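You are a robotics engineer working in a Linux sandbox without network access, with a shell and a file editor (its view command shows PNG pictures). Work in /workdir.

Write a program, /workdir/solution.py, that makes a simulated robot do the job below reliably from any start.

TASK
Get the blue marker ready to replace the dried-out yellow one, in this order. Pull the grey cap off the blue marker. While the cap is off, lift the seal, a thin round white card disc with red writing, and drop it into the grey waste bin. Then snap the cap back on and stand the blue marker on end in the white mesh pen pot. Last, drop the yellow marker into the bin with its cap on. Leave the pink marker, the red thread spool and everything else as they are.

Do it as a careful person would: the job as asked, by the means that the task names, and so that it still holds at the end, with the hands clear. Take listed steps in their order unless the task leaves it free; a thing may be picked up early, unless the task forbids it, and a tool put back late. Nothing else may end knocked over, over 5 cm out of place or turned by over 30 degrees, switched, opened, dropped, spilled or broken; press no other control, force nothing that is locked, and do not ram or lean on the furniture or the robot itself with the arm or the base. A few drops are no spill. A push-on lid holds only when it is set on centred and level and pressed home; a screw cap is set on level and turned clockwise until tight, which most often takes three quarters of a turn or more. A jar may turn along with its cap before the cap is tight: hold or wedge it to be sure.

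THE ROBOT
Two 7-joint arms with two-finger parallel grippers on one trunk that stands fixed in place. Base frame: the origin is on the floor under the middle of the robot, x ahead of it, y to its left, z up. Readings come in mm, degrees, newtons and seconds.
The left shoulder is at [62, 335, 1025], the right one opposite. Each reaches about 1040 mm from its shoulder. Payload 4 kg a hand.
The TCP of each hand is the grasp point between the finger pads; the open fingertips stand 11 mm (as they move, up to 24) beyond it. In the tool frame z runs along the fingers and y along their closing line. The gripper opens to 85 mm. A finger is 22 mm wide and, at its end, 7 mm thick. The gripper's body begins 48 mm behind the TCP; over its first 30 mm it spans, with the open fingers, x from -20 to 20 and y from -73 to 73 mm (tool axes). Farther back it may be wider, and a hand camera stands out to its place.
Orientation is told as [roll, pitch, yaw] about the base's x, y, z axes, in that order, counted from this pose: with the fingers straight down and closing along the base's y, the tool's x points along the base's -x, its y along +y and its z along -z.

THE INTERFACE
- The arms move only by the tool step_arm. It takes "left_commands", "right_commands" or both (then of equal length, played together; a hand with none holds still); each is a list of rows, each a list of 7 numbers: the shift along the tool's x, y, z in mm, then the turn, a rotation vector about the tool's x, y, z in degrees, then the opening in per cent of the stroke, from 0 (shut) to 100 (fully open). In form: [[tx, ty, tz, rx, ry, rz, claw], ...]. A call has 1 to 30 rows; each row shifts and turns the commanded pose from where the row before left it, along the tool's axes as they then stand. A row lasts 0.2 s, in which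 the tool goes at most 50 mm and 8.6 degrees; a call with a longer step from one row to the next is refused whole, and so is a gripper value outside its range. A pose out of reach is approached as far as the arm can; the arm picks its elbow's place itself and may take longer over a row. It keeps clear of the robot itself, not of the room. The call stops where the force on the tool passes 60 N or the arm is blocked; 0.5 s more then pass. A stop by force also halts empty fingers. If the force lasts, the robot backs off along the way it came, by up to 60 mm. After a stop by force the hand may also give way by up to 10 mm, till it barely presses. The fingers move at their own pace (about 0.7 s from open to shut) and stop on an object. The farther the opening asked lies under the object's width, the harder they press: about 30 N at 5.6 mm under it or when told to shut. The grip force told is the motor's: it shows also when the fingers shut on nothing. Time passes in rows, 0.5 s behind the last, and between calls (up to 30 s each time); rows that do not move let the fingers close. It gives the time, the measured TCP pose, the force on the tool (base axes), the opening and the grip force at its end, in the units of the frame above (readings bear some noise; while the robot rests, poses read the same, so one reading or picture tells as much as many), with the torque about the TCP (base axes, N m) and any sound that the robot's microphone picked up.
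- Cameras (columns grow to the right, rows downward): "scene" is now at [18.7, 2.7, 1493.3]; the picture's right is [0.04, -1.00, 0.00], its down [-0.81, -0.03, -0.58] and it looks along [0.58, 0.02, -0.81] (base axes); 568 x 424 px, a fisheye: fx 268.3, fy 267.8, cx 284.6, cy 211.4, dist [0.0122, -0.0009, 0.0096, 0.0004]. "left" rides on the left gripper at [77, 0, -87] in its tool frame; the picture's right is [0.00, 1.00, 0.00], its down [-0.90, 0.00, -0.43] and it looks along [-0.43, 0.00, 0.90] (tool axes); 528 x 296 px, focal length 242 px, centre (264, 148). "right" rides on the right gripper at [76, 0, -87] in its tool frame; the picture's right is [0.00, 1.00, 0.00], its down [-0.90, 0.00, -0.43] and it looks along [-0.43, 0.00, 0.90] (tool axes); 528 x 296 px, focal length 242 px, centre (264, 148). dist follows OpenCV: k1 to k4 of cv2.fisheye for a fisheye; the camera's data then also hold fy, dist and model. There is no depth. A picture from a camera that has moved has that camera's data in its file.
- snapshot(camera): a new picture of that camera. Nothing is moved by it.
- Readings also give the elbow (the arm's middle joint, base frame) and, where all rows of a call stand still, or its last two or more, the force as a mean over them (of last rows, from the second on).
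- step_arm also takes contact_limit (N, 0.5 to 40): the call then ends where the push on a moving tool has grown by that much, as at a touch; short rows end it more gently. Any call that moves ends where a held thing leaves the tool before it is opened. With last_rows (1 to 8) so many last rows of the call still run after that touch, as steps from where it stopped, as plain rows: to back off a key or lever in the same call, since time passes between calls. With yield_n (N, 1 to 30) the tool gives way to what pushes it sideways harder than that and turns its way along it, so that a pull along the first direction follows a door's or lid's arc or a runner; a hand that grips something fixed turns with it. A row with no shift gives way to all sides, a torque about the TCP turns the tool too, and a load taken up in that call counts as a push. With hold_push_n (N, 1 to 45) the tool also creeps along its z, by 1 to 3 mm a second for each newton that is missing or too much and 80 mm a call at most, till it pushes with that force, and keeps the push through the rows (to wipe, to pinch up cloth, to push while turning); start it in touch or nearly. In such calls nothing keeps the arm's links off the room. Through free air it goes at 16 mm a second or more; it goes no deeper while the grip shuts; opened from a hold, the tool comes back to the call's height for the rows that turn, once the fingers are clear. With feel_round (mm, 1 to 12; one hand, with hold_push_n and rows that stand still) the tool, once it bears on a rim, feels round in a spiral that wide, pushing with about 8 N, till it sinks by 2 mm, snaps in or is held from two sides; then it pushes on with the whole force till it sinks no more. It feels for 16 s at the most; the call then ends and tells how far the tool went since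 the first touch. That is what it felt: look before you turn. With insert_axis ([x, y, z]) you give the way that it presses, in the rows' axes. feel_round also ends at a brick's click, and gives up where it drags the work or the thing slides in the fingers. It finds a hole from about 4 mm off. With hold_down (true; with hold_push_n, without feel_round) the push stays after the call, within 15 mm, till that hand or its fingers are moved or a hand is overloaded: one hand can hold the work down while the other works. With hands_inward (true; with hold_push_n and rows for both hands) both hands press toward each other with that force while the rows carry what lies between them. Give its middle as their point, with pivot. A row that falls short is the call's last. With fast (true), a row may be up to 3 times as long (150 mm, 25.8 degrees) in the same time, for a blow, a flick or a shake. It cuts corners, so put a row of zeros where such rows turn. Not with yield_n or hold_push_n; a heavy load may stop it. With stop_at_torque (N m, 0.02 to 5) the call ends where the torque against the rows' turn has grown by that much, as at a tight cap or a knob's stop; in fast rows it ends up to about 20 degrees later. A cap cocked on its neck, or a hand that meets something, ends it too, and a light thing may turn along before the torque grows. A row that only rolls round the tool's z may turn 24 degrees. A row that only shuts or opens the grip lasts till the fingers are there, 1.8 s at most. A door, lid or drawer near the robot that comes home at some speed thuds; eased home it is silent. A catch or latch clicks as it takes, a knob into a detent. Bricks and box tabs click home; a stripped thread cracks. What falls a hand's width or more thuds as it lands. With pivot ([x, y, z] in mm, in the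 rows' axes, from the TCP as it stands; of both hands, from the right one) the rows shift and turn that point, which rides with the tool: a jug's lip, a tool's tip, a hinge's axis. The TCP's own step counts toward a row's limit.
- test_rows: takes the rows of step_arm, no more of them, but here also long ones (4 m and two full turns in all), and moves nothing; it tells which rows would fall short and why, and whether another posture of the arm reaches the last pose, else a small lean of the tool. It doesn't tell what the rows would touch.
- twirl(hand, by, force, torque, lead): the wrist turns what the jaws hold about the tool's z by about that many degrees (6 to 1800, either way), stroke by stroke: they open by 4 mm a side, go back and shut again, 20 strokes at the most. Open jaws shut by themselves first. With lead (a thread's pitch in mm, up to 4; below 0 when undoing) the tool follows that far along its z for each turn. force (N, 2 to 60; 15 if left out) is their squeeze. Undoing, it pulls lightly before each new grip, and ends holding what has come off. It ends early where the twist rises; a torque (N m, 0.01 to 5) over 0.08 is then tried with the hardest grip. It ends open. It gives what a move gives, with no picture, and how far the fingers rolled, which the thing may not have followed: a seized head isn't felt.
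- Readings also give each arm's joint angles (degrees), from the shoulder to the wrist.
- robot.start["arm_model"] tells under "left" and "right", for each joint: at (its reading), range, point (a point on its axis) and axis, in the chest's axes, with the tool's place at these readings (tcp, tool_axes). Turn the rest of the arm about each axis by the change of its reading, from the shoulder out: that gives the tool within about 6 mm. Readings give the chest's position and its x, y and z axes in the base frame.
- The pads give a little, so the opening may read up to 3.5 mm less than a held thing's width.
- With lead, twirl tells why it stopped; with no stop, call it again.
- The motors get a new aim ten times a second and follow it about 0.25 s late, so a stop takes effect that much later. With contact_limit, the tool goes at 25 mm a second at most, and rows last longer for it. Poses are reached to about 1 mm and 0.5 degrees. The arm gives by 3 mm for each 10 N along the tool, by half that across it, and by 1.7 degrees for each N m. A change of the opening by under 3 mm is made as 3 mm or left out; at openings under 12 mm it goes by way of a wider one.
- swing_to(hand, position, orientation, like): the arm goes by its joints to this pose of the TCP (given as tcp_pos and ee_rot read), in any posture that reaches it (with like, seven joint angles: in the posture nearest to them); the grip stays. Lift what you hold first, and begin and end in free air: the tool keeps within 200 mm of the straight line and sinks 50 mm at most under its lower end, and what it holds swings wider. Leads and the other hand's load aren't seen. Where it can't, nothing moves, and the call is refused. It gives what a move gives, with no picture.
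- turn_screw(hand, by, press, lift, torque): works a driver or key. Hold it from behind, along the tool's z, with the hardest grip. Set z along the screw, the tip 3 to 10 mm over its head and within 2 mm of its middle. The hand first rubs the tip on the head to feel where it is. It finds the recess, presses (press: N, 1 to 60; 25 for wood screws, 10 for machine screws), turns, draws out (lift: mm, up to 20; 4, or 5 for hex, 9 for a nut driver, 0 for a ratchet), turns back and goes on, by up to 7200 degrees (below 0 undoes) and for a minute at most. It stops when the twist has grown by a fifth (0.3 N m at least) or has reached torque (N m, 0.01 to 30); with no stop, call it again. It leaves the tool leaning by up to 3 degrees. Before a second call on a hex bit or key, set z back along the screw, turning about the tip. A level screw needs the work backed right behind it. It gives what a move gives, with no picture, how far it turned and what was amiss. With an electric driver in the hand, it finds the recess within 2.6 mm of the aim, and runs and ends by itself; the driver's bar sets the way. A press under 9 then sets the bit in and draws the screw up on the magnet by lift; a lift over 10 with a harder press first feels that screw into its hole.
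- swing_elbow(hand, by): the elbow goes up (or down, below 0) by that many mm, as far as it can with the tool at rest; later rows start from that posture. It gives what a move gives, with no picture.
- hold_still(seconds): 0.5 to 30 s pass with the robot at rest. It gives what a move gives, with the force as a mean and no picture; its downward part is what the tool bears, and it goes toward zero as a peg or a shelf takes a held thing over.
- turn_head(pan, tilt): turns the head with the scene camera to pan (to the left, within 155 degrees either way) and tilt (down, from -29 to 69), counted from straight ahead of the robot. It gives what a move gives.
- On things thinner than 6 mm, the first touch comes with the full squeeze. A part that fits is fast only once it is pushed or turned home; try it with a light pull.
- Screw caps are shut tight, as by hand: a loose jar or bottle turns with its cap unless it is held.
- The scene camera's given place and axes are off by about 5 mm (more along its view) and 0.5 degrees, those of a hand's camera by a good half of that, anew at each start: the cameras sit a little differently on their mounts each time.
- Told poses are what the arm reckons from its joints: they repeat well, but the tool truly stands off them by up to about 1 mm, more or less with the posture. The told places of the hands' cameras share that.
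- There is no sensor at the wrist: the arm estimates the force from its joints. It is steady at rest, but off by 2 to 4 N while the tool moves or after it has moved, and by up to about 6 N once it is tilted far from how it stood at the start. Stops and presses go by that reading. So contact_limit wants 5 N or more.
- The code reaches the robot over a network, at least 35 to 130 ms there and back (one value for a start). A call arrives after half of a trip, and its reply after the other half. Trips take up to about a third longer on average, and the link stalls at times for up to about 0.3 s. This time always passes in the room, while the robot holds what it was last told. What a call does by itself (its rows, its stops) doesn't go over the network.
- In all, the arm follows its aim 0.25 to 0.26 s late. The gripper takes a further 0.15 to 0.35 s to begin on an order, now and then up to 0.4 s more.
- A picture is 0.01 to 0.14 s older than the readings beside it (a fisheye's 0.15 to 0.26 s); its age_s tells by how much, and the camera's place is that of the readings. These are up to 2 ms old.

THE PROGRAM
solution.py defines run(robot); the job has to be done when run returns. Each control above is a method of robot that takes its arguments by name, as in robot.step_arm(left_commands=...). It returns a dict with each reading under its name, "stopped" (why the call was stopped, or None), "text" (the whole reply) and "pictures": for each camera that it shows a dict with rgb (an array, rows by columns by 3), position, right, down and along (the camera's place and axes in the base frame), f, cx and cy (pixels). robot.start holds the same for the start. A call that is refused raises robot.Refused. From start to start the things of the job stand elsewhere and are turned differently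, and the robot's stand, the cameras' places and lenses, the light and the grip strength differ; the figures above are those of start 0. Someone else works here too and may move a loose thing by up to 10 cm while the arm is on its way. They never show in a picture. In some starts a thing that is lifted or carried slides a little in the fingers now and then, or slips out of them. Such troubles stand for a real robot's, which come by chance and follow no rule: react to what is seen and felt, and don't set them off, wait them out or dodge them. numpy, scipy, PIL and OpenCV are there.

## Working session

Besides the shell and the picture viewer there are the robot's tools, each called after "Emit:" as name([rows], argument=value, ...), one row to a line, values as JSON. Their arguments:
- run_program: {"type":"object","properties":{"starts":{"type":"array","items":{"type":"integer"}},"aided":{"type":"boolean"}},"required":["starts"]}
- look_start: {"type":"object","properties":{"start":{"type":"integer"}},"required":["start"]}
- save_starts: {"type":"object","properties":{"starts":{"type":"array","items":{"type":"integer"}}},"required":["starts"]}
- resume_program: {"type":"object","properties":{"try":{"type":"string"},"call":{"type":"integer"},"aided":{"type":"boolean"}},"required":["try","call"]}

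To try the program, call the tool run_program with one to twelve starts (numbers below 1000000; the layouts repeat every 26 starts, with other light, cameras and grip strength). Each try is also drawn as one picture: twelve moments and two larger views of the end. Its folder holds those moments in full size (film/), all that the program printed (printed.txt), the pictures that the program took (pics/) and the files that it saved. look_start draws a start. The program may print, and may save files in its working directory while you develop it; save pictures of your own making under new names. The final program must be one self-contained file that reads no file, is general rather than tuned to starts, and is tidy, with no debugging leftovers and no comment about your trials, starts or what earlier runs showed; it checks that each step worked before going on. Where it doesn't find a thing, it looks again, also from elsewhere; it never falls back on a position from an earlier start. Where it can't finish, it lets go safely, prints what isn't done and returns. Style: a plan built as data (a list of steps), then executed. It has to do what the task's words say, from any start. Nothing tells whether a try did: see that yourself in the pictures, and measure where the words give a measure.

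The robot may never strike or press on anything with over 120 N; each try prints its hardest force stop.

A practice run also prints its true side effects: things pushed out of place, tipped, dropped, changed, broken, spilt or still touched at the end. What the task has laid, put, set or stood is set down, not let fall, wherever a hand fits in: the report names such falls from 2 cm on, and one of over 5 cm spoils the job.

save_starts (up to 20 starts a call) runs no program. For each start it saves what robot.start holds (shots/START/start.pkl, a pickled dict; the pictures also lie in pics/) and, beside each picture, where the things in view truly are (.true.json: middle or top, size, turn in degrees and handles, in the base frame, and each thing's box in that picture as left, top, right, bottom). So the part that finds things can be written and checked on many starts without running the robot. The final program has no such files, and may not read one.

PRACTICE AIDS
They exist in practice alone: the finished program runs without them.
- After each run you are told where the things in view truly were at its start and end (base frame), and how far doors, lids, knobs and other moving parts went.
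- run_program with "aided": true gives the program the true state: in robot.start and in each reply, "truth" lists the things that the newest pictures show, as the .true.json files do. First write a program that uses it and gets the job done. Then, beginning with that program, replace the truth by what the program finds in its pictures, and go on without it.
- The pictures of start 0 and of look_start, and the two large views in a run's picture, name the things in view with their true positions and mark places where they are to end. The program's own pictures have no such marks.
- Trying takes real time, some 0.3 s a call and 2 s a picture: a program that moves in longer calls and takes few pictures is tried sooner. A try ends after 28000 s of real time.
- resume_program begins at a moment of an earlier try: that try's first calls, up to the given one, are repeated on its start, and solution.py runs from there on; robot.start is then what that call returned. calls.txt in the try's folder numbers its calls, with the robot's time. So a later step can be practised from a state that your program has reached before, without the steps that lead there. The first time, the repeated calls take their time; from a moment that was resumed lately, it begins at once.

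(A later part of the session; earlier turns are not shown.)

```bash
cd /workdir/dev && cat p_vision.py
```

```text
# ------------------------------------------------------------------ vision

def pick(image, uv):
    """Grey values of an image at any array of pixel places."""
    flat = uv.reshape(-1, 2)
    values = map_coordinates(image, [flat[:, 1], flat[:, 0]], order=1, mode="nearest")
    return values.reshape(uv.shape[:-1])


class View:
    """A picture, white-balanced, with its camera's place corrected by a mount offset."""

    def __init__(self, picture, offset=(0, 0, 0, 0)):
        self.picture = picture
        told = np.column_stack([picture["right"], picture["down"], picture["along"]])
        self.origin = picture["position"] + told @ np.array(offset[:3])
        self.axes = told @ turn_about(UP, offset[3])
        self.tool_axes = told @ MOUNT_AXES.T
        self.tcp = picture["position"] - self.tool_axes @ MOUNT_AT
        rgb = picture["rgb"].astype(np.float32)
        top = rgb.max(2)
        pale = (top - rgb.min(2) < 0.25 * top) & (top >= np.median(top))
        white = np.median(rgb[pale], 0) if pale.any() else np.ones(3)
        self.rgb = (rgb * (160 / np.maximum(white, 1))).astype(np.float32)
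        self.grey = self.rgb.mean(2)

    def project(self, points):
        p = self.picture
        x, y, z = np.moveaxis((points - self.origin) @ self.axes, -1, 0)
        if p.get("model") == "fisheye":
            radius = np.hypot(x, y) + 1e-9
            angle = np.arctan2(radius, z)
            scale = angle * np.polyval([*p["dist"][::-1], 1], angle ** 2) / radius
        else:
            scale = 1 / np.maximum(z, 1e-3)
        return np.stack([p["cx"] - 0.5 + p["f"] * x * scale,
                         p["cy"] - 0.5 + p.get("fy", p["f"]) * y * scale], -1)

    def shows(self, uv):
        rows, columns = self.grey.shape
        return ((uv >= 1) & (uv <= [columns - 2, rows - 2])).all(-1)

    def read(self, image, points):
        """Values of an image at points in the room; NaN outside the picture."""
        uv = self.project(points)
        return np.where(self.shows(uv), pick(image, uv), np.nan)

    def pixel_size(self, place):
        return np.linalg.norm(place - self.origin) / self.picture["f"]

    def plan_view(self, image, centre, half, cell):
        """The image as a map of the level plane through centre: values, places, validity."""
        half = np.broadcast_to(half, 2)
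        xs, ys = (c + cell * np.arange(-int(h / cell), int(h / cell) + 1) for c, h in zip(centre, half))
        places = np.stack(np.broadcast_arrays(xs[:, None], ys[None], centre[2]), -1)
        uv = self.project(places).astype(np.float32)
        values = cv2.remap(image, uv, None, cv2.INTER_LINEAR, borderMode=cv2.BORDER_REPLICATE)
        return values, places, self.shows(uv)

    def tint(self, colour):
        """How much of a colour each pixel holds; zero on greys, lit or shaded."""
        r, g, b = np.moveaxis(self.rgb, -1, 0)
        return {"blue": np.minimum(b - r, 1.6 * (b - g)),
                "yellow": np.minimum(r, 1.2 * g) - b,
                "red": r - np.maximum(g, b)}[colour]

    def purity(self, colour):
        return self.tint(colour) / (self.rgb.max(2) + 12)

    def colourfulness(self):
        return np.ptp(self.rgb, axis=2) / (self.rgb.max(2) + 30)


def mount_offset(picture):
    """How a hand camera really sits (shift and roll), from the outline of the open finger pads."""
    side, tip, corner = PAD_HALF_WIDTH, OPEN_PAD_TIP, PAD_CORNER
    edge = [(-side, 0, z, -1, 0, 0, 0, 0, 1) for z in np.linspace(-19, tip - corner - 1, 14)]
    for cos, sin, _ in towards(np.array([20.0, 45, 70])):
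        edge.append((corner * (1 - cos) - side, 0, tip - corner * (1 - sin), -cos, 0, sin, sin, 0, cos))
    edge += [(x, 0, tip, 0, 0, 1, 1, 0, 0) for x in np.linspace(corner + 1 - side, side - corner - 1, 8)]
    edge += [(side - 1.5, y, tip - 1.5, 0.6, 0, 0.8, 0, 1, 0) for y in np.linspace(0.8, 6, 8)]
    edge = np.reshape(edge, (-1, 3, 3)) + [[0, OPEN_PAD_Y, 0], [0, 0, 0], [0, 0, 0]]
    point, outward, tangent = np.moveaxis(np.vstack([edge, edge * [1, -1, 1]]), 1, 0)
    point = (point - MOUNT_AT) @ MOUNT_AXES

    def pixel(q):
        return picture["f"] * q[..., :2] / q[..., 2:] + [picture["cx"] - 0.5, picture["cy"] - 0.5]

    normal = unit(pixel(point + 0.1 * tangent @ MOUNT_AXES) - pixel(point))[:, ::-1] * [1, -1]
    normal *= np.sign(((pixel(point + 0.1 * outward @ MOUNT_AXES) - pixel(point)) * normal).sum(1))[:, None]
    grey = cv2.GaussianBlur(picture["rgb"].astype(np.float32).mean(2), (0, 0), 0.7)

    def score(offsets):
        q = point - offsets[:, None, :3]
        if offsets.shape[1] > 3:
            q[..., :2] += np.radians(offsets[:, None, 3:]) * q[..., 1::-1] * [1, -1]
        inner, outer, beyond = (pick(grey, pixel(q) + k * normal) for k in (-1, 1, 3))
        return np.clip((outer - inner) / (np.maximum(outer, beyond) + 25), -0.1, 1).mean(1)

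    rough, _ = climb(score, [0, 0, 0], [0.8, 0.8, 1.5], rounds=2, reach=10)
    offset, quality = climb(score, [*rough, 0], [0.4, 0.4, 0.8, 0.3], rounds=5)
    return offset, quality


def bars(view, image, least, centre, half, bridge):
    """Patches just over the table where an image passes a value, gaps bridged: middle, size, heading, mean."""
    centre = at_height(centre, AXIS_HEIGHT)
    cell = float(np.clip(view.pixel_size(centre), 1, 2))
    values, places, valid = view.plan_view(image, centre, half, cell)
    mask = (valid & (values > least)).astype(np.uint8)
    mask = cv2.morphologyEx(mask, cv2.MORPH_CLOSE, np.ones((int(bridge / cell) | 1,) * 2, np.uint8))
    _, labels, stats, _ = cv2.connectedComponentsWithStats(mask)
    for label in 1 + np.flatnonzero(stats[1:, cv2.CC_STAT_AREA] * cell ** 2 > 250):
        patch = labels == label
        middle, sides, angle = cv2.minAreaRect(places[patch][:, :2].astype(np.float32))
        heading = angle + (0 if sides[0] > sides[1] else 90)
        yield at_height(middle, AXIS_HEIGHT), max(sides), min(sides), heading, values[patch].mean()


def rod_guesses(view, colour, centre, half):
    """Patches of a colour that could be a marker's barrel, the likeliest first."""
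    least = PURITY[colour] - 0.12 * (view.pixel_size(centre) > 1.5)
    found = [(abs(length - BARREL_LENGTH) / 60 + abs(width - 16) / 30 - purity,
              Rod(middle + towards(heading) * BARREL_LENGTH / 2, heading))
             for middle, length, width, heading, purity in bars(view, view.purity(colour), least, centre, half, 10)
             if 35 < length < 135 and width < 32]
    return [rod for _, rod in sorted(found, key=lambda pair: pair[0])]


class Outline:
    """Scores how sharply a colour ends along the outline of a supposed barrel."""
    STATIONS = np.linspace(-BARREL_LENGTH + 3, -2, 34)

    def __init__(self, view, colour, near):
        self.view, self.step = view, max(view.pixel_size(near), 0.6)
        tint, inside = cv2.GaussianBlur(view.tint(colour), (0, 0), 0.6), view.purity(colour) > PURITY[colour]
        self.tint = tint / (np.percentile(tint[inside], 70) + 10 if inside.any() else 100)

    def edge(self, points, outward):
        inner, outer = (self.view.read(self.tint, points + k * self.step * outward) for k in (-1, 1))
        return np.nan_to_num(inner - outer)

    def flanks(self, shoulders, axes, swell):
        """For each supposed barrel, the edges on its two sides, station by station."""
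        line = shoulders[:, None] + axes[:, None] * self.STATIONS[:, None]
        side = unit(np.cross(axes[:, None], line - self.view.origin))
        radius = ROD_RADIUS + np.reshape(swell, (-1, 1, 1))
        return sum(self.edge(line + k * radius * side, k * side) for k in (-1, 1)) / 2


def fit_rod(view, colour, guess, slack=6.0):
    """Fit a lying barrel's flanks and shoulder to the picture. Gives the rod and the fit's quality."""
    outline = Outline(view, colour, guess.middle)

    def flanks(shift, swing, swell=0.0):
        axes = towards(guess.heading + swing)
        middles = guess.middle + shift[:, None] * towards(guess.heading + 90)
        return outline.flanks(middles + axes * BARREL_LENGTH / 2, axes, swell)

    rough, _ = climb(lambda tries: flanks(*tries.T).mean(1), [0, 0], [slack / 8] * 2, rounds=2, reach=8)
    best, _ = climb(lambda tries: flanks(*tries.T).mean(1), [*rough, 0], [0.3] * 3, rounds=4)
    straightness = np.sort(flanks(*best[:, None])[0])[-10:].mean()
    heading = guess.heading + best[1]
    middle = guess.middle + best[0] * towards(guess.heading + 90)
    rod = Rod(middle + towards(heading) * BARREL_LENGTH / 2, wrap(heading))
    side = unit(np.cross(rod.axis, rod.shoulder - view.origin))
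    facing = np.cross(side, rod.axis)
    facing *= np.sign(facing @ (view.origin - rod.shoulder))
    arc = ROD_RADIUS * towards(np.linspace(-50, 50, 9))[:, :2] @ np.array([facing, side])
    (along,), sharpness = climb(lambda tries: outline.edge(rod.at(tries[:, 0])[:, None] + arc, rod.axis).mean(1),
                                [0], [slack / 12], rounds=4, reach=24)
    beyond = np.nan_to_num(view.read(outline.tint, rod.at(along + np.array([6, 9, 12]))[:, None] + arc))
    return Rod(rod.at(along), rod.heading), min(straightness, sharpness - max(beyond.mean(), 0))


def droop_in_hand(view, colour, pivot, axis):
    """By how much a marker has swung about the pads, from how its barrel tapers in the picture.

    The pivot and the axis, as gripped, are in tool axes. Gives the angle and the fit's quality.
    """
    centre = view.tcp + view.tool_axes @ pivot
    outline = Outline(view, colour, centre)

    def flanks(tries):
        axes = Rotation.from_rotvec(tries[:, :1] * [0, 1, 0], degrees=True).apply(axis) @ view.tool_axes.T
        shoulders = centre - axes * CAP_LENGTH / 2 + tries[:, 1:2] * view.tool_axes[:, 1]
        return outline.flanks(shoulders, axes, tries[:, 2]).mean(1)

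    (droop, _, _), quality = climb(flanks, [0, 0, 0], [4, 0.15, 0.15], rounds=4, reach=7)
    return droop, quality


def cap_evidence(view, colour, rod):
    """How much speaks for the cap being at this end: grey beyond the barrel, the label, the felt tip."""
    def strip(image, along, across):
        return view.read(image, rod.at(along)[:, None] + np.outer(across, towards(rod.heading + 90)) + 3 * UP)

    beyond, narrow = np.linspace(9, 32, 12), np.linspace(-4, 4, 7)
    cap, neck = strip(view.grey, beyond, narrow), strip(view.grey, beyond[:4], 0.7 * narrow)
    sides = [strip(view.grey, beyond, k * np.linspace(14, 28, 5)) for k in (-1, 1)]
    if np.isnan(cap).any() or any(np.isnan(side).all() for side in sides):
        return None
    darker = 1 - min(np.percentile(cap, 70), np.percentile(neck, 70)) / min(np.nanpercentile(s, 70) for s in sides)
    label = 1 - np.nan_to_num(strip(view.purity(colour), np.linspace(-45, -12, 12), narrow)).mean()
    return darker + label + 0.5 * nib_shows(view, colour, rod)


def nib_shows(view, colour, rod):
    """Whether the coloured felt tip is seen, as it is only with the cap off."""
    spots = rod.at(np.linspace(NIB_LENGTH - 6, NIB_LENGTH - 2, 5))[:, None]
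    spots = spots + np.linspace(-1.5, 1.5, 5)[:, None] * towards(rod.heading + 90)
    return bool(np.nan_to_num(view.read(view.purity(colour), spots)).max() > 0.3)


def find_rod(colour, view, centre, half):
    """The marker of a colour near a place, seen whole, with its cap end told; or None."""
    for guess in rod_guesses(view, colour, centre, half)[:3]:
        ends = [fit_rod(view, colour, end) for end in (guess, guess.reversed)]
        votes = [cap_evidence(view, colour, rod) for rod, _ in ends]
        length = level_distance(ends[0][0].shoulder, ends[1][0].shoulder)
        if None not in votes and abs(length - BARREL_LENGTH) < 5 + 2.5 * view.pixel_size(guess.middle):
            rod, quality = ends[int(np.argmax(votes))]
            if quality > GOOD_FIT:
                return rod
    return None


def find_cap(view, centre, half):
    """The loose cap: a mauve grey bar of its size with no barrel at either end. Its mouth is taken to face left."""
    rgb = cv2.GaussianBlur(view.rgb, (0, 0), 0.8)
    mauve = rgb @ np.float32([0.5, -1, 0.5]) / (rgb.mean(2) + 10)
    mauve *= (view.colourfulness() < 0.14) & (np.abs(view.grey - 85) < 45)
    for middle, length, width, heading, hue in bars(view, mauve, 0.024, centre, half, 3):
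        heading = heading % 180 - 180
        cap = Rod(middle - towards(heading) * CAP_LENGTH / 2, heading)
        beyond = cap.at(np.array([-12, -9, -6, CAP_LENGTH + 6, CAP_LENGTH + 9, CAP_LENGTH + 12]))
        alone = (view.read(view.colourfulness(), beyond) < 0.25).all()
        if alone and 0.035 < hue < 0.06 and abs(length - CAP_LENGTH - 1) < 7 and abs(width - 15) < 4.5:
            return cap
    return None


def ring_map(view, centre, half, cell, rings):
    """For each place near centre: how well edges run round it at these (radius, height) rings."""
    total = 1
    for radius, z in rings:
        margin = int(radius / cell) + 3
        blur = max(0.6, 0.5 * view.pixel_size(at_height(centre, z)) / cell)
        image, places, valid = view.plan_view(np.log(view.rgb + 20), at_height(centre, z),
                                              (np.floor(np.divide(half, cell)) + margin + 0.5) * cell, cell)
        image = cv2.GaussianBlur(image, (0, 0), blur)
        image = image + 1.5 * (image - image.mean(2, keepdims=True))
        dx, dy = (g * blur for g in np.gradient(image, axis=(0, 1)))
        weight = valid / ((dx * dx + dy * dy).sum(2) + 0.002)
        gx, gy = np.mgrid[-margin:margin + 1, -margin:margin + 1]
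        band = np.exp(-0.5 * ((np.hypot(gx, gy) - radius / cell) / 0.6) ** 2)
        twice = 2 * np.arctan2(gy, gx)
        parts = (((dx * dx - dy * dy).sum(2), np.cos(twice)), (2 * (dx * dy).sum(2), np.sin(twice)))
        score = sum(cv2.filter2D((part * weight).astype(np.float32), -1, band * wave / band.sum())
                    for part, wave in parts)
        seen = cv2.filter2D(valid.astype(np.float32), -1, band / band.sum())
        total = total * np.maximum(score / np.maximum(seen, 0.6), 0)[margin:-margin, margin:-margin]
    return total ** (1 / len(rings)), places[margin:-margin, margin:-margin]


def best_place(score, places):
    """The top of a score map, to a fraction of a cell, and its height."""
    i, j = np.unravel_index(np.argmax(score), score.shape)
    near = np.s_[max(i - 2, 0):i + 3, max(j - 2, 0):j + 3]
    weight = np.maximum(score[near] - score[i, j] + 0.25 * abs(score[i, j]) + 1e-9, 0)
    return np.tensordot(weight, places[near], 2) / weight.sum(), float(score[i, j])


def disc(centre, radius):
    """Points spread over a level disc."""
    grid = np.mgrid[-1:1:21j, -1:1:21j, 0:1].reshape(3, -1).T
    return centre + radius * grid[np.linalg.norm(grid, axis=1) <= 1]


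def circle(centre, radius):
    return centre + radius * towards(np.arange(0, 360, 10))


def roughness(values):
    return np.median(np.abs(np.diff(values))) / np.median(values)


def find_pot(view, centre, half):
    """The pen pot: a rim above a pale round floor."""
    rings = [(POT_RADIUS - 1, POT_RIM), (POT_RADIUS - 1, TABLE + FLOOR_THICKNESS)]
    place, quality = best_place(*ring_map(view, centre, half, 2, rings))
    floor = disc(place, POT_RADIUS - 5)
    pale = (view.read(view.grey, floor) > 80) & (view.read(view.colourfulness(), floor) < 0.2)
    return place if quality > 0.33 and pale.mean() > 0.6 else None


def find_pot_rim(view, centre, half):
    place, quality = best_place(*ring_map(view, centre, half, 1, [(POT_RADIUS - 1, POT_RIM)]))
    return place if quality > 0.33 else None


def find_bin(view, centre, half):
    """The bin's mouth: a large ring round a plain grey inside."""
    place, quality = best_place(*ring_map(view, centre, half, 3, [(BIN_RADIUS - 2, BIN_RIM)]))
    shade = np.log(view.grey + 10)
    pattern = np.abs(cv2.GaussianBlur(shade, (0, 0), 1.2) - cv2.GaussianBlur(shade, (0, 0), 3))
    inside = np.nan_to_num(view.read(pattern, disc(place, BIN_RADIUS - 25)), nan=1)
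    return place if quality > 0.28 and np.median(inside) < 0.05 * quality else None


def find_seal(view, centre, half):
    """The seal: a pale disc of its size on the spool, flat on the table, or propped up on a marker."""
    found = []
    for z in (SPOOL_TOP, TABLE, AXIS_HEIGHT):
        score, places = ring_map(view, centre, half, 1.5, [(SEAL_RADIUS, z)])
        for _ in range(3):
            place, quality = best_place(score, places)
            coarseness = view.pixel_size(place)
            if on_spool(place):
                least = 0.2 if coarseness < 1.2 and shows_writing(view, place) else 0.42
            else:
                least = max(0.35, 0.25 * coarseness - 0.13)
            if quality > least and coarseness < 2.7 and looks_like_seal(view, place):
                found.append((quality + 0.08, place) if on_spool(place) else (quality, at_height(place, TABLE)))
            score[np.linalg.norm(places - place, axis=-1) < SEAL_RADIUS] = 0
    return max(found, key=lambda pair: pair[0])[1] if found else None


def on_spool(seal):
    return bool(seal[2] > TABLE + SPOOL_HEIGHT / 2)


def looks_like_seal(view, place):
    """On the spool it shows its writing or the thread; on the table its border is plain and paler than the wood."""
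    face, paleness = disc(place, SEAL_RADIUS - 4), view.rgb.min(2)
    red = np.nan_to_num(view.read(view.purity("red"), face))
    if np.percentile(np.nan_to_num(view.read(paleness, face)), 35) < 70 or np.median(red) > 0.15:
        return False
    if on_spool(place):
        return red.max() > 0.1 or spool_shows(view, place)
    inner, outer = (view.read(paleness, circle(place, SEAL_RADIUS + by)) for by in (-5, 6))
    return (inner > 1.07 * outer).mean() > 0.7 and roughness(inner) < 0.02 and np.percentile(inner, 80) > 125


def shows_writing(view, place):
    """Whether red strokes are seen there within a plain border."""
    red = np.nan_to_num(view.read(view.purity("red"), disc(place, SEAL_RADIUS - 9)))
    border = view.read(view.rgb.min(2), circle(place, SEAL_RADIUS - 5))
    return np.percentile(red, 92) - np.median(red) > 0.055 and roughness(border) < 0.036


def spool_shows(view, place, slack=0):
    """Whether the red thread is seen from the side under this place of the seal, give or take some slack."""
    across = unit(np.cross(UP, place - view.origin))
    spots = place - np.linspace(22, 32, 5)[:, None, None] * UP + np.linspace(-9, 9, 7)[:, None] * across
    red = np.nan_to_num(view.read(view.purity("red"), np.array([spots + k * slack * across for k in (-1, 0, 1)])))
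    return (red > 0.25).mean((1, 2)).max() > 0.8


def find_table_edge(view, near):
    """How far ahead the table's front edge runs beside a place: where its pale grey top begins."""
    cell, span = 0.5, 50
    pale = np.maximum(view.rgb.min(2) - np.ptp(view.rgb, axis=2), 0)
    values, places, valid = view.plan_view(pale, at_height(near - [110, 0, 0], TABLE), (160, 70), cell)
    profile = np.ma.median(np.ma.array(values, mask=~valid), axis=1).filled(np.nan)

    def rise(width):
        return np.nan_to_num(np.convolve(profile, np.repeat([1, -1], width) / width, "same"))[span:-span]

    rough = np.argmax(rise(span))
    if rise(span)[rough] < 45:
        return None
    close = np.abs(np.arange(len(profile) - 2 * span) - rough) < 8
    return places[span + np.argmax(rise(4) * close), 0, 0] - cell / 2


def lies_in_bin(name, view, bin_place):
    """Whether the yellow marker's colour or the seal's sharp edge shows on the bin's smooth floor."""
    image = np.log(view.grey + 10) if name == "seal" else view.purity(name)
    values, places, valid = view.plan_view(image, at_height(bin_place, TABLE + 8), BIN_RADIUS, 2)
    radius = np.where(valid, np.linalg.norm(places[..., :2] - bin_place[:2], axis=-1), np.inf)
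    if name != "seal":
        return (values[radius < BIN_RADIUS - 10] > PURITY[name] - 0.15).sum() > 80
    edges = cv2.morphologyEx(cv2.GaussianBlur(values, (0, 0), 0.8), cv2.MORPH_GRADIENT, np.ones((3, 3)))
    return (edges[radius < BIN_FOOT_RADIUS - 16] > 0.2).sum() > 40


def stands_in_pot(pot, *views):
    """Whether, from low in the pot up to its rim, there are places that look blue in every picture."""
    spots = np.array([disc(at_height(pot, z), POT_RADIUS - 4) for z in np.linspace(TABLE + 35, POT_RIM - 5, 12)])
    blues = [np.nan_to_num(view.read(cv2.blur(view.purity("blue"), (3, 3)), spots)) for view in views]
    blue = np.min([values - np.median(values, 1, keepdims=True) for values in blues], 0)
    return (blue.max(1) > 0.17).mean() > 0.6


def is_bare(view, spot, rod):
    """Whether the table shows no colour round a spot for a marker, but for that marker itself."""
    along, across = np.arange(-BARREL_LENGTH - 20, CAP_LENGTH + PULL + 30, 5), np.arange(-45, 46, 5)
    points = (spot.at(along)[:, None] + across[:, None] * towards(spot.heading + 90)).reshape(-1, 3)
    own = np.linalg.norm(points[:, None] - rod.at(np.linspace(-BARREL_LENGTH, 0, 10)), axis=2).min(1) < 30
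    colourful = view.read(view.colourfulness(), points[~own]) > 0.22
    return colourful.mean() < 0.01
```

```bash
cd /workdir/dev && cat p_motion.py
```

```text
# ------------------------------------------------------------------ motion

@dataclass(frozen=True)
class Pose:
    """A place of the TCP, with the tool's axes as columns."""
    place: np.ndarray
    axes: np.ndarray

    def shifted(self, by):
        return Pose(self.place + by, self.axes)

    def raised(self, by):
        return self.shifted(by * UP)

    def withdrawn(self, by):
        return self.shifted(-by * self.axes[:, 2])

    def at_least(self, z):
        return self.raised(max(z - self.place[2], 0))

    def aimed_at(self, point):
        """Shifted at its height so that the hand's camera looks at a point."""
        camera, along = self.place + self.axes @ MOUNT_AT, self.axes @ MOUNT_AXES[:, 2]
        return self.shifted(point - camera - along * (point[2] - camera[2]) / along[2])

    def row_to(self, goal):
        turn = Rotation.from_matrix(self.axes.T @ goal.axes).as_rotvec(degrees=True)
        return np.r_[self.axes.T @ (goal.place - self.place), turn]

    def way_through(self, goals, step):
        """This pose and those that lead through the goals, each within a row's reach of the last."""
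        way = [self]
        for goal in goals:
            start, row = way[-1], way[-1].row_to(goal)
            count = int(np.ceil(max(np.linalg.norm(row[:3]) / step, np.linalg.norm(row[3:]) / 8) - 1e-6))
            way += [Pose(start.place + (goal.place - start.place) * k / count,
                         start.axes @ turn_about(row[3:], k / count)) for k in range(1, count + 1)]
        return way


@dataclass(frozen=True)
class Grip:
    """A way to take a lying marker: how far from its shoulder, and how the fingers point."""
    along: float
    turn: float
    dip: float

    def on(self, rod):
        return Pose(at_height(rod.at(self.along), GRIP_HEIGHT), tool_axes(rod.heading + self.turn, self.dip))

    def over(self, rod, along=-45):
        """Higher up, with the camera looking at a point of the marker."""
        return self.on(rod).at_least(LOW_FLIGHT).aimed_at(rod.at(along))

    def in_hand(self, along):
        """Points on the marker's axis, in tool axes."""
        rod = Rod(AXIS_HEIGHT * UP, 0.0)
        return (rod.at(along) - self.on(rod).place) @ self.on(rod).axes


BARREL_GRIP = Grip(-68.5, 0, 55)
CAP_GRIP = Grip(23.5, 180, 55)
CARRY_GRIPS = [Grip(-39 - 0.3 * (90 - dip) * (1 if turn == 0 else -1), turn, dip)
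               for dip in (90, 80, 100, 70, 110, 55, 125, 42) for turn in (0, 180)]

# For each hand: where it rests and looks from, its posture there, and a pose that all ways can pass.
HOME = {"left": Pose(np.array([480.0, 300, 1220]), tool_axes(-160, 90)),
        "right": Pose(np.array([480.0, -400, 1170]), tool_axes(150, 90))}
POSTURE = {"left": [4, 18, 0, 54, 0, 108, 156], "right": [-9, 18, 0, 63, 0, 99, 159]}
HUB = {"left": Pose(np.array([470.0, 0, 1120]), tool_axes(-70, 85)),
       "right": Pose(np.array([500.0, -330, 1050]), tool_axes(70, 85))}


class Hand:
    """One arm with its gripper and camera. It keeps count of the pose it was told."""

    def __init__(self, robot, side, readings):
        self.robot, self.side, self.readings = robot, side, readings
        self.pose, self.opening = self.measured, STROKE
        self.mount, self.mount_quality = np.zeros(4), 0.25
        self.thing, self.load, self.picked_up_at = None, None, None

    @property
    def measured(self):
        turn = Rotation.from_euler("xyz", self.readings[self.side + "_ee_rot"], degrees=True)
        return Pose(np.array(self.readings[self.side + "_tcp_pos"], float), turn.as_matrix() @ FINGERS_DOWN)

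    @property
    def width(self):
        return self.readings[self.side + "_grip_width"]

    @property
    def holding(self):
        """The name of the thing between the fingers, or None."""
        return self.thing if self.width > 0.15 else None

    def commands(self, way):
        rows = [a.row_to(b) for a, b in zip(way, way[1:])] or [np.zeros(6)]
        return [[*map(float, row), 100 * self.opening / STROKE] for row in rows]

    def reaches(self, goals):
        rows = self.commands([self.pose, *goals])
        return "every row is in reach" in self.robot.test_rows(**{self.side + "_commands": rows})["text"]

    def move(self, *goals, step=45, touch=None):
        """Go through poses. Given a touch force, stop at a contact and tell whether there was one."""
        rows = self.commands(self.pose.way_through(goals, step))
        options = {"contact_limit": touch} if touch else {}
        for first in range(0, len(rows), 30):
            reply = self.robot.step_arm(**{self.side + "_commands": rows[first:first + 30]}, **options)
            self.readings.update(reply)
            if reply["stopped"] or "out of reach" in reply["text"]:
                self.pose = self.measured
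                if touch and "as much as was asked" in (reply["stopped"] or ""):
                    return True
                raise Trouble(reply["stopped"] or f"the {self.side} hand falls short")
        self.pose = goals[-1] if goals else self.pose
        return False

    def stroke(self, *goals, force):
        """Go through poses while the fingertips keep pushing with a force, then lift them off."""
        rows = self.commands([self.pose, *goals])
        self.readings.update(self.robot.step_arm(**{self.side + "_commands": rows}, hold_push_n=force))
        self.move(self.pose.withdrawn(40), step=10)
        self.pose = self.measured

    def open(self, opening=STROKE):
        self.opening, self.thing = opening, None
        self.move()

    def shut(self, thing, load):
        """Close the fingers on a thing, whose shape is given as balls (x, y, z, radius) in tool axes."""
        self.opening, self.thing, self.load, self.picked_up_at = 0, thing, load, self.pose
        self.move()

    def swing_home(self):
        home = HOME[self.side]
        orientation = Rotation.from_matrix(home.axes @ FINGERS_DOWN).as_euler("xyz", degrees=True)
        reply = self.robot.swing_to(hand=self.side, position=home.place.tolist(),
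                                    orientation=orientation.tolist(), like=POSTURE[self.side])
        self.readings.update(reply)
        self.pose = self.measured if reply["stopped"] else home
        if reply["stopped"]:
            raise Trouble(reply["stopped"])

    def look(self):
        picture = self.robot.snapshot(camera=self.side)["pictures"][self.side]
        if self.width > STROKE - 1:
            mount, quality = mount_offset(picture)
            if quality > self.mount_quality:
                self.mount, self.mount_quality = mount, quality
        return View(picture, self.mount)

    def balls(self, opening=None):
        """Balls (x, y, z, radius) in tool axes that cover the hand, its wrist and its load."""
        half = (self.opening if opening is None else opening) / 2
        fingers = [(0, k * y, z, r) for k in (-1, 1)
                   for y, z, r in ((half + 4, 10, 12), (half + 9, -15, 15), (half / 4 + 44, -50, 20), (42, -80, 20))]
        wrist = [(0, 0, -z, 46) for z in range(90, 300, 40)]
        return np.array([*fingers, *wrist, (77, 0, -95, 28), *(self.load if self.holding else [])])

    def aloft(self, pose):
        """A pose, raised where need be till the hand and its load are higher than the pen pot."""
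        balls = self.balls()
        return pose.at_least(max(LOW_FLIGHT, POT_RIM + 15 - (balls[:, :3] @ pose.axes[2] - balls[:, 3]).min()))


def clearance(balls, poses, obstacles):
    """The least gap between balls that ride through poses and standing cones (x, y, foot, top radius, top)."""
    centres = np.array([pose.place + balls[:, :3] @ pose.axes.T for pose in poses])[:, :, None]
    x, y, foot, head, top = np.reshape(obstacles, (-1, 5)).T
    share = np.clip((centres[..., 2] - TABLE) / (top - TABLE), 0, 1)
    beside = np.hypot(centres[..., 0] - x, centres[..., 1] - y) - (foot + (head - foot) * share)
    above = centres[..., 2] - top
    gap = np.where(np.maximum(beside, above) > 0, np.hypot(np.maximum(beside, 0), np.maximum(above, 0)),
                   np.maximum(beside, above))
    return float((gap - balls[:, 3:]).min(initial=np.inf))
```

```bash
cd /workdir/dev && sed -n 1,380p p_job.py
```

```text
# ----------------------------------------------------------------- the job

FINDERS = {"blue": partial(find_rod, "blue"), "yellow": partial(find_rod, "yellow"), "cap": find_cap,
           "seal": find_seal, "pot": find_pot, "bin": find_bin}
LOOKOUTS = {"left": [HOME["left"], Pose(np.array([520.0, 60, 1130]), tool_axes(-90, 85)),
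                     Pose(np.array([540.0, -100, 1080]), tool_axes(-90, 70))],
            "right": [HOME["right"], Pose(np.array([520.0, -200, 1080]), tool_axes(90, 80)),
                      Pose(np.array([540.0, -480, 1080]), tool_axes(60, 90))]}
SHOULDERS = {"left": np.array([62.0, 335, 1025]), "right": np.array([62.0, -335, 1025])}


def rod_balls(grip, name):
    along = np.linspace(5 if name == "cap" else 5 - BARREL_LENGTH, CAP_LENGTH - 5, 8)
    return np.c_[grip.in_hand(along), np.full(8, ROD_RADIUS + 1)]


def waiting_pose(rod):
    """Where the right hand keeps the cap that it has pulled off."""
    return CAP_GRIP.on(rod).shifted(PULL * rod.axis)


def pinch_route(seal, support, heading):
    """The way to the seal for almost level fingers: three poses to come before its rim, then those that lead in.

    The lower finger passes beside the spool, or stops short of the table's edge; either reaches as far from the
    seal's middle as the support tells.
    """
    axes, back = tool_axes(heading, PINCH_DIP, 90), -towards(heading)
    lift, clear = (6 if on_spool(seal) else 13), support + PINCH_GAP
    middle = Pose(seal - lift * axes[:, 1] - TIP_REACH * axes[:, 2], axes)
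    ready = middle.shifted((SEAL_RADIUS + 17) * back)
    if on_spool(seal):
        aside = (clear + PAD_HALF_WIDTH) * axes[:, 0]
        entry = [ready.shifted(aside), middle.shifted(aside - 5 * back)]
    else:
        entry = [middle.shifted((clear + abs(heading) / 8) * back / -back[0])]
    return [Pose(ready.place + 5 * back + 70 * UP, tool_axes(heading + 25, 35, 90)),
            ready.shifted(5 * back + 30 * UP), ready, *entry]


def fingertip_pose(place, dip):
    """Shut fingers whose tip rests on a place."""
    axes = tool_axes(-90, dip)
    return Pose(place - axes @ [np.sign(dip - 90) * PAD_HALF_WIDTH, 0, TIP_REACH], axes)


def upright_pose(pot, tail, droop=0.0):
    """The right hand with the marker hanging from it over the pot, its tail at a height."""
    axes = tool_axes(heading_of(pot - SHOULDERS["right"]) + 110, CAP_GRIP.dip + 90 + droop)
    return Pose(at_height(pot, tail + BARREL_LENGTH + CAP_LENGTH / 2) - axes @ CAP_GRIP.in_hand(CAP_LENGTH / 2), axes)


class Job:
    """What is known of the things, and the steps of the job."""

    def __init__(self, robot):
        self.robot = robot
        readings = dict(robot.start)
        self.left, self.right = Hand(robot, "left", readings), Hand(robot, "right", readings)
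        self.known, self.searches = {}, Counter()
        self.seat = None

    # ----- looking

    def overview(self, pan=0):
        self.robot.turn_head(pan=pan, tilt=55)
        return View(self.robot.snapshot(camera="scene")["pictures"]["scene"])

    def look_from(self, hand, pose):
        if hand.pose is pose:
            return hand.look()
        self.travel(hand, pose)
        view = hand.look()
        self.go_home(hand)
        return view

    def region_of(self, name):
        """Where to search for a thing: a lost cap or seal can only be about where the hands have had it."""
        if name == "cap":
            return WORK_CENTRE, np.add(WORK_HALF, (40, 100))
        if name == "seal" and "spool" in self.known:
            return self.known["spool"] + [-60, 150, 0], (180, 400)
        return REACH_CENTRE, REACH_HALF

    def locate(self, name, hand):
        """Where a thing was last seen, or else where a search finds it; each search begins elsewhere."""
        if name not in self.known:
            looks = [partial(self.look_from, free, pose)
                     for free in (hand, self.other(hand)) if not free.holding for pose in LOOKOUTS[free.side]]
            looks.insert(1, self.overview)
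            looks += [partial(self.overview, pan) for pan in (-25, 25)]
            first = self.searches[name] % len(looks)
            self.searches[name] += 1
            found = (FINDERS[name](look(), *self.region_of(name)) for look in looks[first:] + looks[:first])
            place = next((place for place in found if place is not None), None)
            if place is None:
                raise Trouble(f"the {NAMES[name]} is nowhere to be seen")
            self.known[name] = place
        return self.known[name]

    def glance(self, view):
        """Note it if a picture shows that the pot, the bin or the yellow marker has been moved."""
        for name in {"pot", "bin"} & set(self.known):
            place = FINDERS[name](view, self.known[name], 130)
            if place is not None and level_distance(place, self.known[name]) > 22:
                self.known[name] = place
        if "yellow" in self.known and view.pixel_size(self.known["yellow"].middle) < 2:
            last = self.known["yellow"]
            self.known["yellow"] = find_rod("yellow", view, last.middle, 170) or last

    def sight(self, name, hand, pose_for):
        """Go and look at a round thing from close by, following it if it has moved. Gives the picture."""
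        for _ in range(3):
            last = self.locate(name, hand)
            self.travel(hand, pose_for(last))
            view = hand.look()
            place = FINDERS[name](view, self.known.pop(name), 130)
            if place is not None:
                self.known[name] = place
                if np.linalg.norm(place - last) < 25:
                    return view
        raise Trouble(f"the {NAMES[name]} is not where it was")

    def watch(self, name, hand, whole=False):
        """Look at a lying marker or cap from close by and note where it is now. Gives the picture."""
        view, last = hand.look(), self.known.pop(name)
        rod, quality = (None, 0) if name == "cap" else fit_rod(view, name, last)
        if whole or quality < CLOSE_FIT:
            rod = FINDERS[name](view, last.middle, 170) or (rod if quality > CLOSE_FIT else None)
        if rod is None:
            raise Trouble(f"the {NAMES[name]} is not where it was")
        self.known[name] = rod
        if rod.offset_from(last) > 30:
            raise Trouble(f"the {NAMES[name]} has been moved")
        return view

    # ----- getting about

    def other(self, hand):
        return self.right if hand is self.left else self.left

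    def obstacles(self, but=()):
        shapes = {"pot": (POT_RADIUS, POT_RADIUS, POT_RIM), "bin": (BIN_FOOT_RADIUS, BIN_RADIUS, BIN_RIM),
                  "spool": (SPOOL_RADIUS, SPOOL_RADIUS, SPOOL_TOP)}
        if on_spool(self.known.get("seal", 0 * UP)):
            shapes["seal"] = (SEAL_RADIUS, SEAL_RADIUS, SPOOL_TOP)
        cones = [(*self.known[name][:2], *shapes[name]) for name in shapes if name in self.known and name not in but]
        for name in {"blue", "yellow"} & set(self.known) - set(but):
            axis = self.known[name].at(np.linspace(ROD_RADIUS - BARREL_LENGTH, CAP_LENGTH - ROD_RADIUS, 10))
            cones += [(x, y, ROD_RADIUS, ROD_RADIUS, AXIS_HEIGHT + ROD_RADIUS) for x, y, _ in axis]
        return cones

    def choose(self, hand, options, route_of, room_of):
        """The first option that leaves ample room and is in reach; else the roomiest in reach."""
        rooms = [min(room_of(option), 20) for option in options]
        for index in np.argsort(np.negative(rooms), kind="stable"):
            if rooms[index] > 0 and hand.reaches(route_of(options[index])):
                return options[index]
        raise Trouble(f"the {hand.side} hand finds no clear way")

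    def travel(self, hand, goal):
        """Rise, go over the things and come down at a pose in free air."""
        risen, above, hub = hand.aloft(hand.pose), hand.aloft(goal), HUB[hand.side]
        routes = [[risen, above, goal], [risen, Pose(at_height(risen.place, above.place[2]), above.axes), above, goal],
                  [risen, hub, above, goal], [risen.at_least(HIGH_FLIGHT), hub, above, goal],
                  [risen, hub, above.at_least(BIN_RIM), goal]]
        cramped = min(clearance(hand.balls(), [risen], self.obstacles()), 0)

        def room(route):
            return clearance(hand.balls(), risen.way_through(route, 20)[1:] or [goal], self.obstacles()) - cramped

        try:
            route = self.choose(hand, routes, lambda route: route, room)
        except Trouble:
            if hand.pose is HOME[hand.side]:
                raise
            self.unwind(hand)
            return self.travel(hand, goal)
        hand.move(*route)

    def unwind(self, hand):
        """Out of an awkward posture: rise as high as the arm can, and swing home by the joints."""
        poses = [hand.aloft(hand.pose).at_least(z) for z in np.linspace(HIGH_FLIGHT + 80, BIN_RIM, 4)]
        hand.move(self.choose(hand, poses, lambda pose: [pose],
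                              lambda pose: clearance(hand.balls(), [pose], self.obstacles())))
        hand.swing_home()

    def go_home(self, hand):
        if hand.pose is not HOME[hand.side]:
            self.travel(hand, HOME[hand.side])
            hand.swing_home()

    def let_go(self, hand):
        """Open the fingers a little, draw them back from what they held, and open them wide."""
        hand.open(AJAR)
        hand.move(hand.pose.withdrawn(70), step=20)
        hand.open()

    def set_down(self, hand, pose):
        self.travel(hand, pose.raised(40))
        hand.move(pose, step=4, touch=8)
        self.let_go(hand)

    def stand_back(self, hand):
        """Put down what the hand holds, and take the hand clear."""
        if hand.holding and hand.pose.place[2] > hand.picked_up_at.place[2] + 5:
            self.set_down(hand, hand.picked_up_at)
        elif hand.opening < STROKE:
            self.let_go(hand)
        self.go_home(hand)

    # ----- handling markers

    def take(self, hand, name, grip, from_afar=True):
        """Come down on a lying marker or cap, watching it on the way, and grip it. Gives the last picture."""
        rod = self.locate(name, hand)
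        if from_afar:
            self.travel(hand, grip.over(rod, CAP_LENGTH / 2) if name == "cap" else grip.over(rod))
            self.watch(name, hand, whole=True)
            hand.move(grip.on(self.known[name]).raised(35))
        else:
            self.travel(hand, grip.on(rod).raised(35))
        view = self.watch(name, hand)
        pose = grip.on(self.known[name])
        hand.opening = AJAR
        hand.move(pose.raised(25), pose.raised(18))
        if hand.move(pose, step=5, touch=12):
            raise Trouble(f"the fingers met something at the {NAMES[name]}")
        hand.shut(name, rod_balls(grip, name))
        if not 12 < hand.width < 19:
            raise Trouble(f"the fingers missed the {NAMES[name]}")
        return view

    def carry_grip(self, hand, name, spot=None):
        """A grip about the marker's middle, with room for the hand there and at the spot it goes to."""
        rods = [self.known[name]] + ([spot] if spot else [])

        def route(grip):
            stops = [grip.on(rod).raised(up) for rod in rods for up in (130, 0, 130)]
            return [hand.aloft(hand.pose), HUB[hand.side], grip.over(rods[0]), *stops[1:]]

        def room(grip):
            poses = [grip.on(rod).raised(up) for rod in rods for up in (0, 50, 110)]
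            return min(clearance(hand.balls(AJAR), poses, self.obstacles(but=[name])),
                       clearance(hand.balls(STROKE), poses[1:3], self.obstacles(but=[name])))

        return self.choose(hand, CARRY_GRIPS, route, room)

    def room_for_hands(self, rod):
        """How much room both hands have at the blue marker, if it lay so."""
        if abs(wrap(rod.heading + 90)) > 25 or np.any(np.abs(rod.shoulder - WORK_CENTRE)[:2] > WORK_HALF):
            return -np.inf
        left = np.vstack([self.left.balls(AJAR), rod_balls(BARREL_GRIP, "blue")])
        others = self.obstacles(but=["blue"])
        return min(clearance(left, [BARREL_GRIP.on(rod)], others),
                   clearance(self.right.balls(AJAR), [CAP_GRIP.on(rod), waiting_pose(rod)], others))

    def work_spot(self):
        """A bare stretch of table where the blue marker can lie between the two hands."""
        view, rod = self.overview(), self.known["blue"]
        shifts = np.mgrid[-10:11, -10:11, 0:1].reshape(3, -1).T * [*WORK_HALF, 0] / 10.1
        spots = [Rod(WORK_CENTRE + shift, -90.0) for shift in sorted(shifts, key=np.linalg.norm)]
        for least in (25, 10):
            for spot in spots:
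                if self.room_for_hands(spot) > least and is_bare(view, spot, rod):
                    return spot
        raise Trouble("there is no room to work on the blue marker")

    def make_room(self):
        """Lay the blue marker elsewhere if the hands can't work on it where it is."""
        rod = self.locate("blue", self.left)
        self.glance(self.overview())
        if self.room_for_hands(rod) > 6:
            return
        self.go_home(self.right)
        spot = self.work_spot()
        hand = self.left if self.right.holding or rod.middle[1] > -100 else self.right
        try:
            grip = self.carry_grip(hand, "blue", spot)
        except Trouble:
            hand = self.other(hand)
            if hand.holding:
                raise
            grip = self.carry_grip(hand, "blue", spot)
        self.take(hand, "blue", grip)
        del self.known["blue"]
        self.set_down(hand, grip.on(spot))
        self.known["blue"] = spot
        self.go_home(hand)

    def pull_cap(self):
        right = self.right
        self.take(right, "blue", CAP_GRIP, from_afar=False)
        self.seat = self.cap_gap()[0]
        gripped, axis = right.pose, self.known["blue"].axis
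        right.move(gripped.shifted(20 * axis), step=3)
        right.move(gripped.shifted(PULL * axis), step=8)
        if not nib_shows(self.watch("blue", right), "blue", self.known["blue"]):
            raise Trouble("the cap is still on")
        right.thing, right.load, right.picked_up_at = "cap", rod_balls(CAP_GRIP, "cap"), right.pose

    def cap_gap(self):
        """Where the barrel's shoulder is from the held cap: ahead, aside, and its angle to the cap."""
        view = self.watch("blue", self.right)
        rod, heading = self.known["blue"], heading_of(view.tool_axes[:, 0])
        ahead = (rod.shoulder - view.tcp) @ towards(heading)
        aside = (rod.at(10) - view.tcp) @ towards(heading + 90)
        return ahead, aside, wrap(rod.heading + 180 - heading)

    def line_up_cap(self, gap, lift):
        """Bring the cap onto the barrel's axis, that far short of its seat."""
        right = self.right
        for _ in range(4):
            ahead, aside, angle = self.cap_gap()
            heading = heading_of(right.pose.axes[:, 0])
            if max(abs(ahead - self.seat - gap) / 5, abs(aside), abs(angle) / 2) < 0.4:
                return
            nib = right.pose.place + (ahead - 10) * towards(heading) + aside * towards(heading + 90)
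            place = nib - (self.seat + gap - 10) * towards(heading + angle)
            right.move(Pose(at_height(place, GRIP_HEIGHT + lift), tool_axes(heading + angle, CAP_GRIP.dip)), step=5)

    def press_cap_on(self, lift):
        """One go at pushing the cap home, that much higher than the barrel. Tells whether it holds a light pull."""
        left, right = self.left, self.right
        if lift:
            left.move(Pose(at_height(left.pose.place, GRIP_HEIGHT + max(-lift, 0)), left.pose.axes))
        for gap in (30, 15):
            self.line_up_cap(gap, max(lift, 0))
        ahead = towards(heading_of(right.pose.axes[:, 0]))
        seated = right.pose.shifted(15 * ahead)
        for beyond in range(0, 37, 6):
            right.move(seated.shifted(beyond * ahead), step=2)
            span = (left.measured.place - right.measured.place) @ ahead
            jammed = beyond >= 6 and span > (left.pose.place - seated.place) @ ahead + 6
            if jammed or "snap" in right.readings["text"]:
                break
        right.move(seated, step=3)
        pressed = self.cap_gap()[0]
        right.move(seated.shifted(-5 * ahead), step=2)
        pulled = self.cap_gap()[0]
        holds = pressed - self.seat < 7 and pulled - pressed < 2.5
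        right.move(seated if holds else seated.shifted(-PULL * ahead), step=3)
        return holds

    # ----- the pen pot

    def hover_by_pot(self):
        """Look down at the pot from beside it, on the side toward where the marker lay."""
        def pose_for(pot):
            bearing = heading_of(pot - SHOULDERS["right"])
            beside = pot + np.copysign(70, self.right.picked_up_at.place[0] - pot[0]) * towards(bearing)
            return Pose(at_height(beside, POT_RIM + 160), tool_axes(bearing + 110, 100))

        return self.sight("pot", self.right, pose_for), self.known["pot"]

    def lower_into_pot(self):
        right, (view, pot) = self.right, self.hover_by_pot()
        axis = CAP_GRIP.in_hand(1) - CAP_GRIP.in_hand(0)
        droop, quality = droop_in_hand(view, "blue", CAP_GRIP.in_hand(CAP_LENGTH / 2), axis)
        if quality < GOOD_FIT:
            raise Trouble("the blue marker is not seen in the hand")
        right.move(upright_pose(pot, POT_RIM + 25, droop))
        if right.move(upright_pose(pot, POT_RIM - 40, droop), step=5, touch=6):
            raise Trouble("the marker met the pot's rim")
        rim = find_pot_rim(right.look(), pot, 50)
        if rim is None or level_distance(rim, pot) > 25:
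            raise Trouble("the pot has been moved")
        right.move(upright_pose(pot, TABLE + FLOOR_THICKNESS + 12, droop), step=10, touch=6)
        if not right.move(upright_pose(pot, TABLE - 12, droop), step=2, touch=5):
            raise Trouble("the marker does not reach the pot's floor")
        self.let_go(right)
        if not stands_in_pot(pot, right.look()):
            raise Trouble("the blue marker is not seen in the pot")

    def is_potted(self):
        """For a blue marker that was lost from sight: whether it stands in the pot after all."""
        if "blue" in self.known or self.right.holding:
            return False
        from_above, pot = self.hover_by_pot()
        self.right.move(upright_pose(pot, TABLE + 30).withdrawn(90))
```

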